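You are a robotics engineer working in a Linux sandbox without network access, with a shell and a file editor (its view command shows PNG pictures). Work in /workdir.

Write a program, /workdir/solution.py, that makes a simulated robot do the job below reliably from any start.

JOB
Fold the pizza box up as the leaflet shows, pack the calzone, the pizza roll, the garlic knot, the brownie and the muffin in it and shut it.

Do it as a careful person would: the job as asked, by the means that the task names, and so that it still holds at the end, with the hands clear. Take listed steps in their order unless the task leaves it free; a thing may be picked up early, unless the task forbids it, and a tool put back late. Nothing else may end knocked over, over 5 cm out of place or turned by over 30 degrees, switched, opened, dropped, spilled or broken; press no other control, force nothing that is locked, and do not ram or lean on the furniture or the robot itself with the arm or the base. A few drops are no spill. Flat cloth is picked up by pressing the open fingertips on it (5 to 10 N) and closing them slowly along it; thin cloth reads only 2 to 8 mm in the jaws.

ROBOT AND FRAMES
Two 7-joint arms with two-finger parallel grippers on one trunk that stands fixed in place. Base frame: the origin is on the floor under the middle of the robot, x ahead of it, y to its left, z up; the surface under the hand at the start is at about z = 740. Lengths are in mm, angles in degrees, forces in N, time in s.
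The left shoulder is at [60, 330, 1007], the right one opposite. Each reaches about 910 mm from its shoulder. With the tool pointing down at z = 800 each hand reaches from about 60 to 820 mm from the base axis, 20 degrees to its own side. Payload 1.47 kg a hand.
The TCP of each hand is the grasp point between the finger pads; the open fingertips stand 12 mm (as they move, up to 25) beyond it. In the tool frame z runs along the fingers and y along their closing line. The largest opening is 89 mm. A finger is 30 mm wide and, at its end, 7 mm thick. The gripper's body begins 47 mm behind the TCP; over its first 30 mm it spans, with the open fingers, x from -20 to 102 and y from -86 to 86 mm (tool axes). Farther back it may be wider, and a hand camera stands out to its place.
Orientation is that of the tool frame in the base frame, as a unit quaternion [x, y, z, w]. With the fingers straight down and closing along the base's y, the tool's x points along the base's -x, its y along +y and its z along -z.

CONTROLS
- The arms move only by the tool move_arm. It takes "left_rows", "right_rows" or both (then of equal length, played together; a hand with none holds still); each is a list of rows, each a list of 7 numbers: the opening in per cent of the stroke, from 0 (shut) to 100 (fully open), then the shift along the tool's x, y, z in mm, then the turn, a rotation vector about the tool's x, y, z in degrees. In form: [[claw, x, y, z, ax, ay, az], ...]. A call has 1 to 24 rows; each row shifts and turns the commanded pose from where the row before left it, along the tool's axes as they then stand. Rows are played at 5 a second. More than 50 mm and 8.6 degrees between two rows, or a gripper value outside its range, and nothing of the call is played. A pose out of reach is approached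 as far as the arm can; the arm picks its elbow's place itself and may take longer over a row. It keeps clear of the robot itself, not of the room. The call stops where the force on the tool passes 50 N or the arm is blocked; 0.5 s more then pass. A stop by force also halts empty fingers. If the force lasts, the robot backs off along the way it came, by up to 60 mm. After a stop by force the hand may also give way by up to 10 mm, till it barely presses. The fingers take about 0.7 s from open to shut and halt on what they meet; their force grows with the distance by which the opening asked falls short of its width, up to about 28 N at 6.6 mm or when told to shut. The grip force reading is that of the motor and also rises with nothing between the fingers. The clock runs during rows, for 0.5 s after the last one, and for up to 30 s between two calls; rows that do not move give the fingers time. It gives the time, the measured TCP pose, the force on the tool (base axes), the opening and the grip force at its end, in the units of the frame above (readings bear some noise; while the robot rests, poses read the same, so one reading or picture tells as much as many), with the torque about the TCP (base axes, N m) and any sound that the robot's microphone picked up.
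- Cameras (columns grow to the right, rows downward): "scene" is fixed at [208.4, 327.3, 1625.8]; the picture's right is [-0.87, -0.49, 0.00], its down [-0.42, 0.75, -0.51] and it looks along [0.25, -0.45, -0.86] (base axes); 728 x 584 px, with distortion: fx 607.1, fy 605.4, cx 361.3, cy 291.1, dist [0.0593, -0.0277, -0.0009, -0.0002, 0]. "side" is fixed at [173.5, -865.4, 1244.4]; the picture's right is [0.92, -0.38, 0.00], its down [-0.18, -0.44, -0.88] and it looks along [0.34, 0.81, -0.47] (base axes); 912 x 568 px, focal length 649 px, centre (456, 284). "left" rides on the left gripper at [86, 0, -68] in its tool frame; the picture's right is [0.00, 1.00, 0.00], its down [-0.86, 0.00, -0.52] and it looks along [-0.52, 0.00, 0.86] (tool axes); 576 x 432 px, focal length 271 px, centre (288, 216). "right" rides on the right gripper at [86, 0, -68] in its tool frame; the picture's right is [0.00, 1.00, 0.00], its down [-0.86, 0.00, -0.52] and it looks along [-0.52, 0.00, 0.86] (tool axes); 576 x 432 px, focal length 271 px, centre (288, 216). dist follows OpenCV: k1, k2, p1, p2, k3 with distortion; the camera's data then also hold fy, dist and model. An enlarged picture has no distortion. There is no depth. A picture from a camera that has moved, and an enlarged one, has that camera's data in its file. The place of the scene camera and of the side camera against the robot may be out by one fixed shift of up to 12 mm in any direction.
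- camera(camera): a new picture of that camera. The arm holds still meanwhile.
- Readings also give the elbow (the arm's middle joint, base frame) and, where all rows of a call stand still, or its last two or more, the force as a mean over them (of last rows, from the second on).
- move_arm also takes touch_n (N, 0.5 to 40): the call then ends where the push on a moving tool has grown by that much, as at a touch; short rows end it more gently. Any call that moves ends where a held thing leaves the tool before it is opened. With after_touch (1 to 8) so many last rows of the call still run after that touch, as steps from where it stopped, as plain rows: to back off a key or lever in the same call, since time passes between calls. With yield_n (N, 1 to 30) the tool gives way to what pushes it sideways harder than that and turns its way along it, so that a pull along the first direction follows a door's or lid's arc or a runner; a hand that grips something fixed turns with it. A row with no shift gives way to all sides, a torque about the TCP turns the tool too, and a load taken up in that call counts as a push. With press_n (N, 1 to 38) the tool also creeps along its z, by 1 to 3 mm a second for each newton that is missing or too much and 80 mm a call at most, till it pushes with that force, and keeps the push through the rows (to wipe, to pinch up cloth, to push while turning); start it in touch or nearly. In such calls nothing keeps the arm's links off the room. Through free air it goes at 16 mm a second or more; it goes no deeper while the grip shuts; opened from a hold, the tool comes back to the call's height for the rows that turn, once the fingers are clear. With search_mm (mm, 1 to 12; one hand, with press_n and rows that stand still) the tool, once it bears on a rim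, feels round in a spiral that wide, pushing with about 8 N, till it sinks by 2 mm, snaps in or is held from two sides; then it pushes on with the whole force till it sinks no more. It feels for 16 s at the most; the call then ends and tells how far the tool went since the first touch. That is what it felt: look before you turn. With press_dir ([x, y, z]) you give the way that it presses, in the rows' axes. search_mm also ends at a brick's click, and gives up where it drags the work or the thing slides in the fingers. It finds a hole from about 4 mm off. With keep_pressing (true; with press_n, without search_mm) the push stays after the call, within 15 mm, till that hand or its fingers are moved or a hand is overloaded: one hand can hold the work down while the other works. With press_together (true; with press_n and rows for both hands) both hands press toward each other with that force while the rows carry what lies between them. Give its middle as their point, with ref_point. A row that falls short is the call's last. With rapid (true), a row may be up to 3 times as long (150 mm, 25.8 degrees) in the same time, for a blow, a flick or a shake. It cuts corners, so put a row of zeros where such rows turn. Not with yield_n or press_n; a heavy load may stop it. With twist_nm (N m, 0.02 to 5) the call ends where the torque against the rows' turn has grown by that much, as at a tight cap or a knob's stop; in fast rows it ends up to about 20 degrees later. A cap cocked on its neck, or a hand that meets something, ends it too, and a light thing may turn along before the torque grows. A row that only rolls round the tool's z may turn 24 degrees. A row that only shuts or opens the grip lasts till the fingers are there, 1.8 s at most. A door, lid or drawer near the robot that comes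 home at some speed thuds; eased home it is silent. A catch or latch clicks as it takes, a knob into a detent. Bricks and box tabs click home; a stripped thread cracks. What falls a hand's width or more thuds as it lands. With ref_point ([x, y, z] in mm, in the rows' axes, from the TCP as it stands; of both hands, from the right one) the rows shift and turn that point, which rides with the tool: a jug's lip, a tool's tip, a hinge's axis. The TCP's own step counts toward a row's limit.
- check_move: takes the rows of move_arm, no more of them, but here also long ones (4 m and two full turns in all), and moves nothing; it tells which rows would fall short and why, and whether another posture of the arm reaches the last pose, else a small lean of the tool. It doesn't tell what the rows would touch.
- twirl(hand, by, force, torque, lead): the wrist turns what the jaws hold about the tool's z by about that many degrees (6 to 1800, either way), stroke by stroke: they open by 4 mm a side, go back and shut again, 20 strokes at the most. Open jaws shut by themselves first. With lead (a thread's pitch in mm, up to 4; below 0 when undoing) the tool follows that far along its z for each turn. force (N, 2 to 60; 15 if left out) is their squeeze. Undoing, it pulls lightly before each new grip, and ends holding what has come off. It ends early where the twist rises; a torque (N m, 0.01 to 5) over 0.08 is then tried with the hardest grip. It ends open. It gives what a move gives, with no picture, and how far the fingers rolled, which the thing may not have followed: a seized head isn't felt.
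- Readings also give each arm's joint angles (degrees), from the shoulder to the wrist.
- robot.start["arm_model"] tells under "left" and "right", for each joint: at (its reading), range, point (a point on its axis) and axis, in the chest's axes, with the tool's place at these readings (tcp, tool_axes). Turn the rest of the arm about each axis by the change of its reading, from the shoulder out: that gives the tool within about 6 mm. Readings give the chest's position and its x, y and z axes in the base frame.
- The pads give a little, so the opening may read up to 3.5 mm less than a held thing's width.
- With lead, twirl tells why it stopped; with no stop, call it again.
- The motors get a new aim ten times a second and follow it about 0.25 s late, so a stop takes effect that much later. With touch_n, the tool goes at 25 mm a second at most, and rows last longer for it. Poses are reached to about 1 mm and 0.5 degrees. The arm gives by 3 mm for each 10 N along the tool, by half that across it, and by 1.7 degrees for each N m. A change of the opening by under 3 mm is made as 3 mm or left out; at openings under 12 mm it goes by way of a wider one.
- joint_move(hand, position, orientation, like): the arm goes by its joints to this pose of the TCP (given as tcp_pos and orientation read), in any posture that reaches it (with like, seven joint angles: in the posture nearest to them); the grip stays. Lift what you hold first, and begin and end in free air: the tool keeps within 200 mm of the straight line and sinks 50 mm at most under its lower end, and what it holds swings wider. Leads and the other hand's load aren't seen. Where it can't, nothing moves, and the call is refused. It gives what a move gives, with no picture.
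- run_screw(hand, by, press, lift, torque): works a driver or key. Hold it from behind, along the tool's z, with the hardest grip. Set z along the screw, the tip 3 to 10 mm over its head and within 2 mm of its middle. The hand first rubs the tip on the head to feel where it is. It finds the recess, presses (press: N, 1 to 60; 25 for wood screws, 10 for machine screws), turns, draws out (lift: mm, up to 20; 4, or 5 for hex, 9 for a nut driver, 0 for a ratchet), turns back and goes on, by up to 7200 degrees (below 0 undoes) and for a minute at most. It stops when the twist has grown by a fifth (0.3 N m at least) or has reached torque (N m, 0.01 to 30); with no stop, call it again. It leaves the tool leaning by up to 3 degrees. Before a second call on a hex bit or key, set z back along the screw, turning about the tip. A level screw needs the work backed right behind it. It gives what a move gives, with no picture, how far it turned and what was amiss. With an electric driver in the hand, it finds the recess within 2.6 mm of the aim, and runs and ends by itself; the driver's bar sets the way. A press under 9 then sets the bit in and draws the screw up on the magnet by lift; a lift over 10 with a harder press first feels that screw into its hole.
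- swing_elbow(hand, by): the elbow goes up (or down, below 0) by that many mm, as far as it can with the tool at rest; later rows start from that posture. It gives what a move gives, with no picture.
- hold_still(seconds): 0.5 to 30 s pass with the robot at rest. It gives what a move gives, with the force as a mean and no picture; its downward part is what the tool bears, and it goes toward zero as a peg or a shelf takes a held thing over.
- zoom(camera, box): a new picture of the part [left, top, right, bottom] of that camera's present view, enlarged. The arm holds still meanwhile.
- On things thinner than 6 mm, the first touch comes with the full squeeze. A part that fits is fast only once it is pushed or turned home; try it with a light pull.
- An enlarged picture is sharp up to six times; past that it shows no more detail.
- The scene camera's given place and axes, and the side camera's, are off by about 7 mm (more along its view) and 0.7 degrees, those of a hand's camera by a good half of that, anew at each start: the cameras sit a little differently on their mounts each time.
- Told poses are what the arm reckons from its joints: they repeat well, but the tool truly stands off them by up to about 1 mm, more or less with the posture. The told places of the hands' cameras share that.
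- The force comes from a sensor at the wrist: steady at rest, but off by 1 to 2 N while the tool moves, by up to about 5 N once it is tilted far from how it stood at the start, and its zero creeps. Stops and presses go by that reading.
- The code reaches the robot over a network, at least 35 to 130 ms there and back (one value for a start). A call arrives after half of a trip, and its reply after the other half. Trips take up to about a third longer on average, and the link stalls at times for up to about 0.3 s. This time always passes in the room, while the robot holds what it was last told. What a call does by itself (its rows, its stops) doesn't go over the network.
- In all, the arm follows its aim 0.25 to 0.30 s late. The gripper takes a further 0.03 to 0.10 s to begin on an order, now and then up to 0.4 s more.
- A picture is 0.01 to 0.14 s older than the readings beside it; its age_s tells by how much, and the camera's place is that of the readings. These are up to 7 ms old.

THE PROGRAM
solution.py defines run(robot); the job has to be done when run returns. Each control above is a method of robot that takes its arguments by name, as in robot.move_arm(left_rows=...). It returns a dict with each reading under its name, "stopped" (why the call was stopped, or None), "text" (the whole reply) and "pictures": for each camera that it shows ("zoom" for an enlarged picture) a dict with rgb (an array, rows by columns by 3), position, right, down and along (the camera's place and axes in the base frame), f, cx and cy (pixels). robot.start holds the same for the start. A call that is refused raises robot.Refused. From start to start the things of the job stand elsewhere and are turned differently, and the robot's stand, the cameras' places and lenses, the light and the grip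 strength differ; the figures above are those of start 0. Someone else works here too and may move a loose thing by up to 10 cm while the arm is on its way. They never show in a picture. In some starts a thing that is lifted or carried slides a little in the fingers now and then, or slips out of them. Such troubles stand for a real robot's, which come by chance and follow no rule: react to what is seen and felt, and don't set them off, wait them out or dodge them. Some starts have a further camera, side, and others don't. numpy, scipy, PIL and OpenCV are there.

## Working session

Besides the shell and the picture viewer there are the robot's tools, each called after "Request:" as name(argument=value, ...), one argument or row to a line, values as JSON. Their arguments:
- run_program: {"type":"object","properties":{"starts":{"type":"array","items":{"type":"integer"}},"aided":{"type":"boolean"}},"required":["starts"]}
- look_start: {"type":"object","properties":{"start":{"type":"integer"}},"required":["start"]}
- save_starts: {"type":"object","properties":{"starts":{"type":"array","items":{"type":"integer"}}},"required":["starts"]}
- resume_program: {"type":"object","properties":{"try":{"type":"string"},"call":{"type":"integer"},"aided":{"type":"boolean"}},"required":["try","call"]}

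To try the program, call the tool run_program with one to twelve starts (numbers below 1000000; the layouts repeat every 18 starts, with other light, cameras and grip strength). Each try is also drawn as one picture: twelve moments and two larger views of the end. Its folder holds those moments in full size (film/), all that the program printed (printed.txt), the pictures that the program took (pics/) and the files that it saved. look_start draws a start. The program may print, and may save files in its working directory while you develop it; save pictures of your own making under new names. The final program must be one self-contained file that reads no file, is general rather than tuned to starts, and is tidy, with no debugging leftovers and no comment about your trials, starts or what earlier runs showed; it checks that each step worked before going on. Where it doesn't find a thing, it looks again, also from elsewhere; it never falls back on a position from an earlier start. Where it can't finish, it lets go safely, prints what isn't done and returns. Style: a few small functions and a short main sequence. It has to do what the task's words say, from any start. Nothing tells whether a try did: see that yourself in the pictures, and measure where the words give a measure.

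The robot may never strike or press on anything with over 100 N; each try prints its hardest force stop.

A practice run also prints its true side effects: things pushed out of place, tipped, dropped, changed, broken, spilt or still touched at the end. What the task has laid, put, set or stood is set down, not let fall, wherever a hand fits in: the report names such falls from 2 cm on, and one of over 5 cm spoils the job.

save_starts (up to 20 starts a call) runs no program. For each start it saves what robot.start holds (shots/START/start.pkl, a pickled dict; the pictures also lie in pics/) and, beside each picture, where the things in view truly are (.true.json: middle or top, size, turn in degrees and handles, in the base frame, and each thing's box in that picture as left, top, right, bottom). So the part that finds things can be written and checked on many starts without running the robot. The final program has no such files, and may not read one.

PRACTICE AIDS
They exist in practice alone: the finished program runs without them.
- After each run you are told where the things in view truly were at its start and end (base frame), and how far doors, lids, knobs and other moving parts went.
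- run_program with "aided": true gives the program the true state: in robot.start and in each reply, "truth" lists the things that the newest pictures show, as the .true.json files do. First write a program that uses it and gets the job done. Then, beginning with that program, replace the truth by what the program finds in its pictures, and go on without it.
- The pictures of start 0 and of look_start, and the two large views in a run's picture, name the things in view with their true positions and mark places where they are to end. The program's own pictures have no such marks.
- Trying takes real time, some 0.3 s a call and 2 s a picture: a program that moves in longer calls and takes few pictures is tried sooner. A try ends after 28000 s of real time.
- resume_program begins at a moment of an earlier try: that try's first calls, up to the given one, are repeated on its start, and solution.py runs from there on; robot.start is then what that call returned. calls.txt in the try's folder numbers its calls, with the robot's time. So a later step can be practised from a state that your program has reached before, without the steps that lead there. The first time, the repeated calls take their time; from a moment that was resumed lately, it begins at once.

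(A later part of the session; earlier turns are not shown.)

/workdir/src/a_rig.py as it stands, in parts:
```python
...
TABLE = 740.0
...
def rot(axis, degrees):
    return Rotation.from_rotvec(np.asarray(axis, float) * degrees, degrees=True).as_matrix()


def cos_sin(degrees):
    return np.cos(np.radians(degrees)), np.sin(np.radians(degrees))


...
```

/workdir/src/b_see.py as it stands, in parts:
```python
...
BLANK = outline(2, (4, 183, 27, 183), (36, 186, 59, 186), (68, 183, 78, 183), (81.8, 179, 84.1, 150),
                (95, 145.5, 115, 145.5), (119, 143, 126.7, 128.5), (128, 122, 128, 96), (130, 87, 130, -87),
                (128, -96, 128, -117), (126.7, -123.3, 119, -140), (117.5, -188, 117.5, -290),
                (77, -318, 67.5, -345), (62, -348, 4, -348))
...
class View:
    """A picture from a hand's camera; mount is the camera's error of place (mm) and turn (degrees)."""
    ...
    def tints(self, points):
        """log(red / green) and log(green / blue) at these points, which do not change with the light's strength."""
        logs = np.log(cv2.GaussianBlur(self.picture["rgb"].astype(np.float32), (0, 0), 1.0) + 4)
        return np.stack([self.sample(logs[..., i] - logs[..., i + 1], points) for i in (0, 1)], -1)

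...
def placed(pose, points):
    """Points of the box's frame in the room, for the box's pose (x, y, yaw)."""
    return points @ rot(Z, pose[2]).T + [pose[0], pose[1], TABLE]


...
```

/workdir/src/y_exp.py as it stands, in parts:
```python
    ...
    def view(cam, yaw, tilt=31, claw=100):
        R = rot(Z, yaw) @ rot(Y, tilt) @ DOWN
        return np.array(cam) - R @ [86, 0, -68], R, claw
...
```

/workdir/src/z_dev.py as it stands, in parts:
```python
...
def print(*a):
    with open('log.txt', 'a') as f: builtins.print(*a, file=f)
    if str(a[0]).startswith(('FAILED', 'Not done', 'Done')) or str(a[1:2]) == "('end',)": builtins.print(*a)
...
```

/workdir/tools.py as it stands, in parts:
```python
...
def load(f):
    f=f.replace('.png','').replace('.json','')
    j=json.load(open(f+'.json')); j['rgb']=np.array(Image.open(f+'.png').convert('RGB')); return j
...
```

View /workdir/v/a.png

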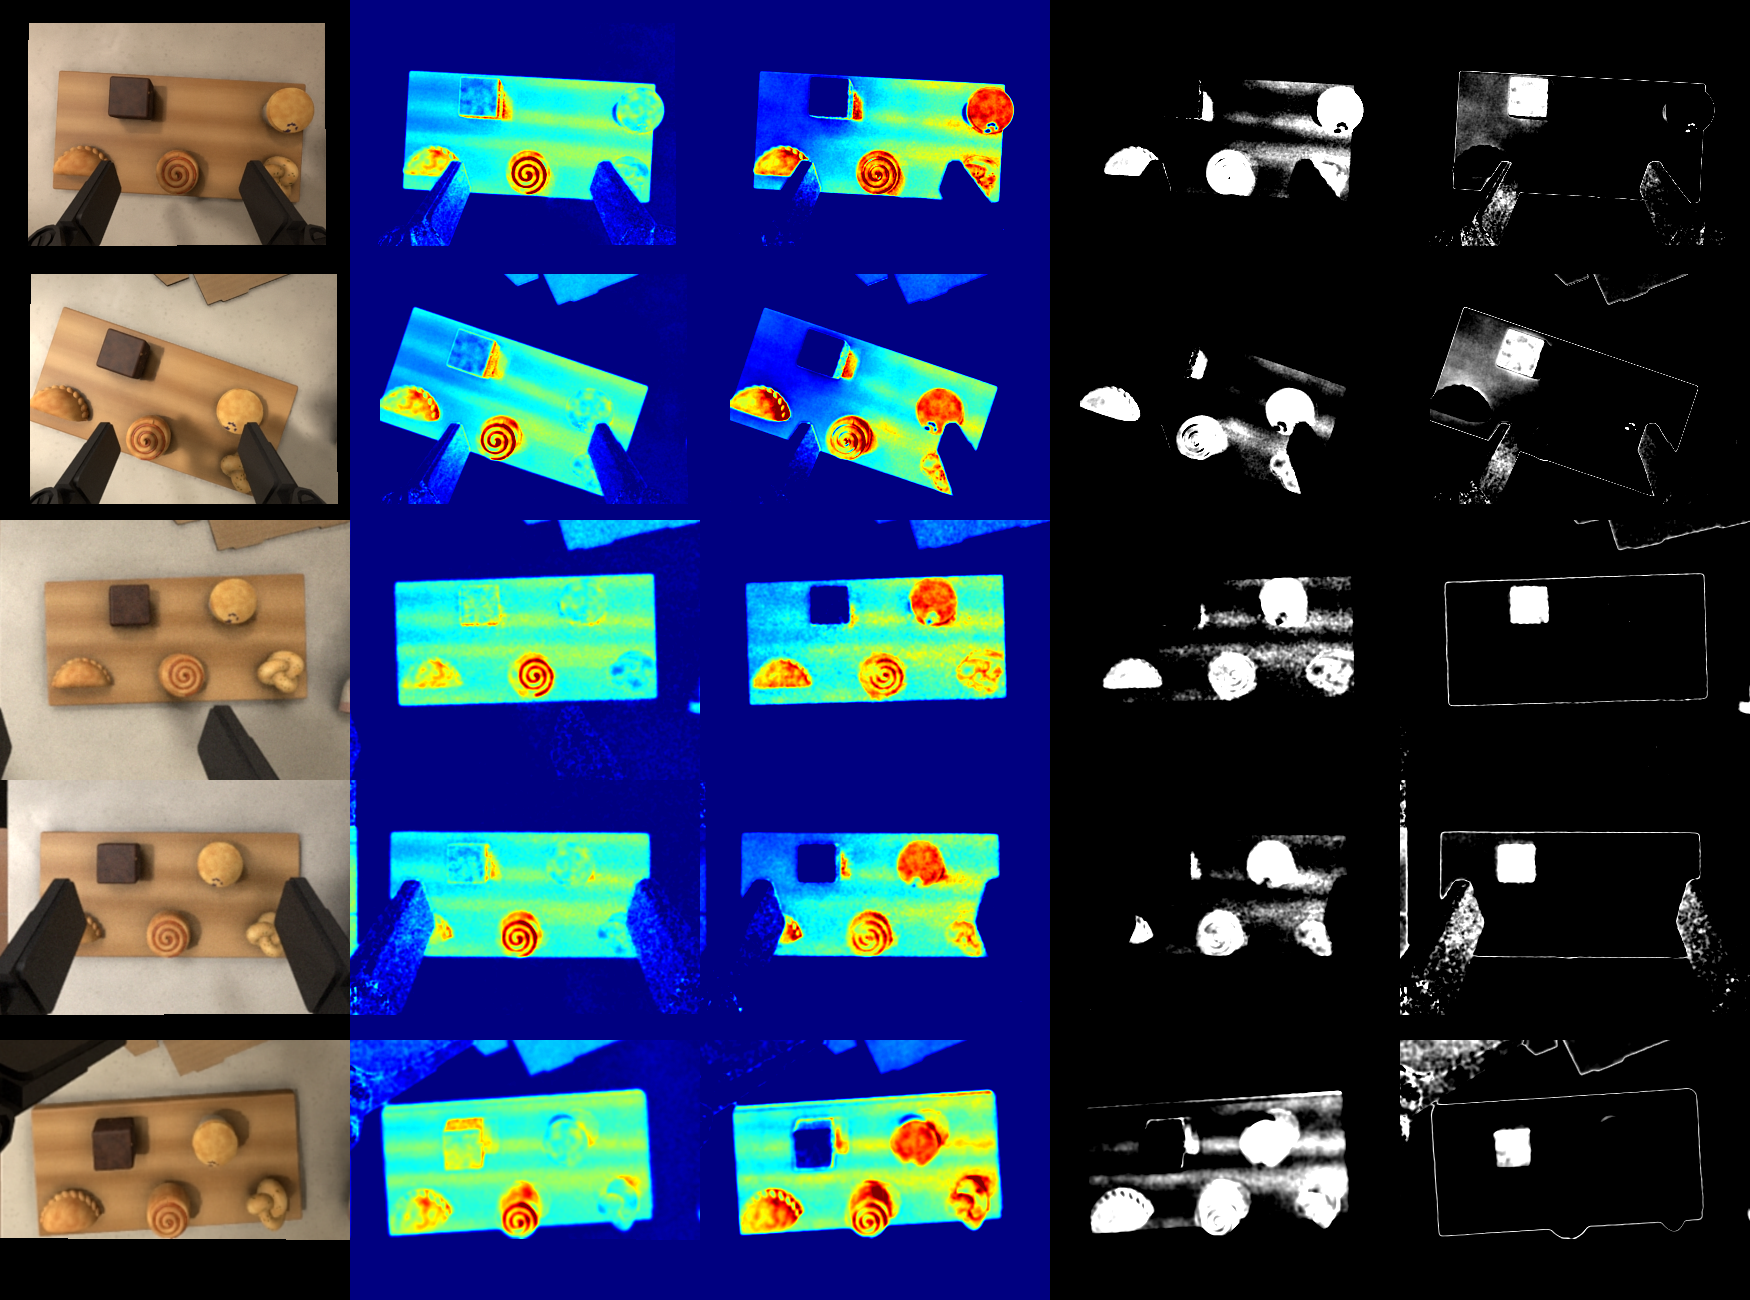

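```bash
cd /workdir; cat > src/b_spot.py <<'E'


# ---------------------------------------------------------------- seeing the food

Food = namedtuple("Food", "name width waist tint shape")
Sighting = namedtuple("Sighting", "score place yaw")
ARC = np.column_stack(cos_sin(np.arange(0, 361, 15)))
HALF_MOON, SQUARE, ROUND = ARC[:13] * [29, -29] + [0, 14.5], ARC[3::6] * 28, ARC * 22
FOODS = [Food("calzone", 28, 7, (0.30, 0.45), HALF_MOON), Food("pizza roll", 44, 11, (0.38, 0.43), ROUND),
         Food("garlic knot", 42, 12, (0.205, 0.425), ROUND), Food("brownie", 40, 21, (0.2, 0.04), SQUARE),
         Food("muffin", 45, 18, (0.23, 0.495), ROUND)]


def stencil(shape, yaw):
    """A filter that takes the mean inside the turned shape less half the mean in a band round it."""
    inside = np.zeros((81 * 3, 81 * 3), np.uint8)
    cv2.fillPoly(inside, [np.round((shape @ rot(Z, yaw)[:2, :2].T + 40) * 3 + 1).astype(np.int32)], 1)
    band = (ndimage.distance_transform_edt(1 - inside) <= 15) - inside.astype(float)
    return 9 * cv2.resize(inside / inside.sum() - 0.5 * band / band.sum(), (81, 81), interpolation=cv2.INTER_AREA)


def food_scores(food, tints):
    """How well the food's shape and colour fit at each place of a map of tints, and its best yaw there."""
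    red, yellow = np.moveaxis(np.nan_to_num(tints), -1, 0)
    hue = yellow - 1.4 * red
    if food.shape is SQUARE:
        foodness = np.minimum((-hue - 0.08) / 0.06, (0.24 - yellow) / 0.06)
    else:
        foodness = np.maximum((yellow - 0.35) / 0.06, np.minimum((hue - 0.05) / 0.05, (yellow - 0.25) / 0.05))
    yaws = np.arange(0, 1 if food.shape is ROUND else 90 if food.shape is SQUARE else 360, 5)
    fits = np.array([cv2.filter2D(np.clip(foodness, 0, 1), -1, stencil(food.shape, yaw)) for yaw in yaws])
    mean = np.dstack([cv2.GaussianBlur(part, (0, 0), 6) for part in (red, yellow)])
    return fits.max(axis=0) - 2 * np.linalg.norm(mean - food.tint, axis=2), yaws[fits.argmax(axis=0)]


def spot_foods(view, grey, middle, span, level):
    """The foods seen within span of the middle, by name, if they lie at that level over the table."""
    grid = np.stack(np.meshgrid(*[np.arange(m - s, m + s) for m, s in zip(middle, span)], TABLE + level), -1)[:, :, 0]
    maps = {food.name: food_scores(food, view.tints(grid + food.waist * Z) - grey) for food in FOODS}
    seen = {}
    while maps:
        name = max(maps, key=lambda n: maps[n][0].max())
        scores, yaws = maps.pop(name)
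        at = np.unravel_index(scores.argmax(), scores.shape)
        if scores[at] > 0.4:
            seen[name] = Sighting(scores[at], grid[at][:2], yaws[at])
            for others, _ in maps.values():
                others[np.linalg.norm(grid - grid[at], axis=2) < 28] = 0
    return seen
E
cat > t.py <<'E'
import pickle,time,json
exec(open('src/a_rig.py').read()+open('src/b_see.py').read()+open('src/b_spot.py').read())
np.set_printoptions(precision=0,suppress=True,linewidth=220)
for s in (22,26,29,25,39,104):
    V=pickle.load(open(f'runs/048_start{s}/views.pkl','rb')); m=pickle.load(open(f'runs/048_start{s}/mount.pkl','rb'))
    T=[t for t in V[0]['truth'] if t['name']=='pizza box'][0]; tr=np.r_[T['centre'][:2],T['yaw']%360-180]
    grey=np.nanmedian(View(V[0]['pic'],m).tints(placed(tr,BLANK[0]+15*BLANK[1])),axis=0)
    TT={}
    for k,w in enumerate(V):
        TT.update({t['name']:t for t in w['truth']})
        if k not in (0,2,3,5,6,8): continue
        t0=time.time(); seen=spot_foods(View(w['pic'],m),grey,(435,160),(190,170),12)
        print(s,k,'%.1f'%(time.time()-t0),*['%s %.2f %s%s |'%(f.name[-4:],seen[f.name].score,seen[f.name].place-TT[f.name]['centre'][:2],'' if f.shape is ROUND else ' %d'%((seen[f.name].yaw-TT[f.name]['yaw']+45)%(90 if f.shape is SQUARE else 360)-45)) if f.name in seen else '---- |' for f in FOODS])
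E
python3 t.py
```

```text
22 0 1.9 zone 0.71 [1. 3.] 89 | roll 0.67 [ 0. -2.] | knot 0.58 [ 0. -6.] | wnie 0.69 [ 3. -7.] -6 | ffin 0.73 [-2. -3.] |
22 2 1.4 zone 0.71 [4. 3.] 284 | roll 0.69 [ 2. -3.] | ---- | wnie 0.68 [ 1. -7.] -1 | ---- |
22 3 1.3 zone 0.48 [180. -58.] 89 | roll 0.74 [ 2. -2.] | knot 0.59 [-2. -2.] | wnie 0.86 [ 2. -1.] -1 | ffin 0.80 [ 0. -3.] |
22 5 1.3 zone 0.88 [3. 0.] 89 | roll 0.77 [1. 0.] | knot 0.75 [-2. -1.] | wnie 0.78 [1. 4.] -1 | ffin 0.78 [-1.  1.] |
22 6 1.2 zone 0.89 [ 2. -2.] 89 | roll 0.71 [ 0. -1.] | knot 0.72 [-2. -7.] | wnie 0.83 [-1.  0.] -1 | ffin 0.73 [-2. -3.] |
22 8 1.2 zone 0.86 [ 6. -3.] 89 | roll 0.72 [ 1. -1.] | knot 0.65 [ 2. -9.] | wnie 0.71 [2. 1.] -1 | ffin 0.79 [-1. -1.] |
26 0 1.7 zone 0.72 [-2.  0.] 87 | roll 0.65 [-2. -3.] | knot 0.52 [ 3. -4.] | wnie 0.64 [  1. -10.] 2 | ffin 0.69 [-4. -2.] |
26 2 1.3 zone 0.71 [-2.  2.] 92 | roll 0.64 [-1. -3.] | ---- | wnie 0.60 [ 1. -7.] -3 | ---- |
26 3 1.3 zone 0.50 [14. -1.] 312 | roll 0.71 [ 0. -1.] | knot 0.43 [-20. -12.] | wnie 0.89 [ 2. -1.] 2 | ffin 0.78 [-1.  0.] |
26 5 1.2 zone 0.87 [4. 0.] 92 | roll 0.80 [2. 2.] | knot 0.73 [-1.  3.] | wnie 0.76 [3. 4.] 2 | ffin 0.76 [1. 3.] |
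26 6 1.3 zone 0.90 [ 1. -2.] 87 | roll 0.71 [-1.  1.] | knot 0.75 [-3.  0.] | wnie 0.80 [-1.  1.] 2 | ffin 0.73 [-1. -1.] |
26 8 1.2 zone 0.84 [ 4. -2.] 87 | roll 0.75 [1. 2.] | knot 0.71 [-4.  1.] | wnie 0.71 [2. 4.] 2 | ffin 0.77 [-1.  4.] |
29 0 1.3 zone 0.72 [-2.  1.] 91 | roll 0.60 [-3. -9.] | ---- | wnie 0.68 [ 0. -7.] 1 | ffin 0.72 [-2. -3.] |
29 2 1.2 zone 0.71 [2. 5.] 276 | roll 0.64 [ 0. -2.] | knot 0.66 [-1. -5.] | wnie 0.69 [ 0. -7.] 1 | ffin 0.75 [-3. -2.] |
29 3 1.2 zone 0.45 [187.   0.] 86 | roll 0.65 [-1. -2.] | knot 0.70 [-2. -6.] | wnie 0.86 [ 1. -3.] 1 | ffin 0.73 [-2. -2.] |
29 5 1.3 zone 0.85 [ 4. -1.] 91 | roll 0.75 [ 1. -1.] | knot 0.77 [ 1. -2.] | wnie 0.82 [1. 2.] 1 | ffin 0.75 [-1.  0.] |
29 6 1.3 zone 0.88 [ 3. -2.] 91 | roll 0.70 [-1. -2.] | knot 0.63 [  5. -10.] | wnie 0.80 [-2.  0.] 1 | ffin 0.70 [-2. -2.] |
29 8 1.3 zone 0.75 [ 3. -1.] 86 | roll 0.63 [ 0. -1.] | ---- | wnie 0.72 [2. 1.] 1 | ffin 0.77 [-3. -2.] |
25 0 1.3 zone 0.71 [-2.  3.] 92 | roll 0.52 [ -4. -12.] | knot 0.54 [  2. -21.] | wnie 0.58 [ 3. -7.] -3 | ffin 0.71 [-3. -3.] |
25 2 1.4 zone 0.71 [2. 6.] 277 | roll 0.63 [-1. -1.] | knot 0.49 [-8.  2.] | wnie 0.61 [ 1. -6.] -3 | ---- |
25 3 1.4 zone 0.61 [185. -48.] 92 | roll 0.64 [-1. -2.] | knot 0.66 [-4. -2.] | wnie 0.87 [ 1. -3.] -3 | ffin 0.69 [-2. -2.] |
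25 5 1.3 zone 0.88 [4. 0.] 92 | roll 0.77 [2. 1.] | knot 0.72 [-1.  1.] | wnie 0.78 [2. 3.] -3 | ffin 0.74 [0. 1.] |
25 6 1.4 zone 0.88 [ 2. -2.] 92 | roll 0.62 [0. 3.] | knot 0.64 [-5.  2.] | wnie 0.75 [-1.  0.] -3 | ffin 0.70 [-1. -4.] |
25 8 1.3 zone 0.75 [-1. -3.] 67 | roll 0.60 [ 0. -1.] | knot 0.59 [  5. -11.] | wnie 0.73 [2. 1.] -3 | ffin 0.77 [-2. -2.] |
39 0 1.4 zone 0.72 [1. 3.] 287 | roll 0.65 [-2. -3.] | knot 0.58 [ -2. -13.] | wnie 0.64 [ 1. -8.] -3 | ffin 0.75 [-3. -3.] |
39 2 1.3 zone 0.72 [2. 5.] 282 | roll 0.67 [ 0. -3.] | knot 0.75 [-1. -9.] | wnie 0.63 [ 1. -7.] -3 | ffin 0.59 [-5.  0.] |
39 3 2.1 zone 0.50 [186. -33.] 87 | roll 0.71 [ 1. -3.] | knot 0.78 [-2. -5.] | wnie 0.88 [ 2. -2.] 2 | ffin 0.79 [ 0. -3.] |
39 5 1.9 zone 0.87 [4. 0.] 92 | roll 0.75 [2. 0.] | knot 0.77 [0. 0.] | wnie 0.79 [2. 3.] -3 | ffin 0.76 [1. 1.] |
39 6 1.3 zone 0.90 [ 3. -1.] 92 | roll 0.70 [ 0. -1.] | knot 0.72 [-3. -3.] | wnie 0.79 [-1.  1.] -3 | ffin 0.73 [-1. -2.] |
39 8 1.3 zone 0.83 [ 6. -1.] 87 | roll 0.69 [1. 0.] | ---- | wnie 0.75 [3. 2.] 2 | ffin 0.78 [0. 0.] |
104 0 1.3 zone 0.73 [0. 3.] 89 | roll 0.64 [-3. -1.] | knot 0.58 [-2. -5.] | wnie 0.68 [ 1. -8.] -1 | ffin 0.74 [-3. -2.] |
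104 2 1.4 zone 0.72 [2. 6.] 289 | roll 0.64 [-1.  0.] | knot 0.65 [-3. -1.] | wnie 0.66 [ 1. -7.] -1 | ffin 0.62 [-5.  3.] |
104 3 1.3 zone 0.61 [197. -11.] -16 | roll 0.63 [-1. -1.] | ---- | wnie 0.88 [ 1. -2.] -1 | ffin 0.78 [ 0. -2.] |
104 5 1.4 zone 0.87 [2. 0.] 89 | roll 0.77 [1. 1.] | knot 0.74 [-1.  0.] | wnie 0.77 [2. 2.] 4 | ffin 0.76 [0. 2.] |
104 6 1.3 zone 0.89 [ 0. -1.] 89 | roll 0.64 [-1.  0.] | knot 0.68 [-3. -3.] | wnie 0.81 [0. 0.] 4 | ffin 0.72 [-2. -2.] |
104 8 1.4 zone 0.75 [-1. -2.] 69 | roll 0.64 [1. 0.] | knot 0.63 [  6. -10.] | wnie 0.72 [2. 0.] 4 | ffin 0.79 [0. 0.] |
```

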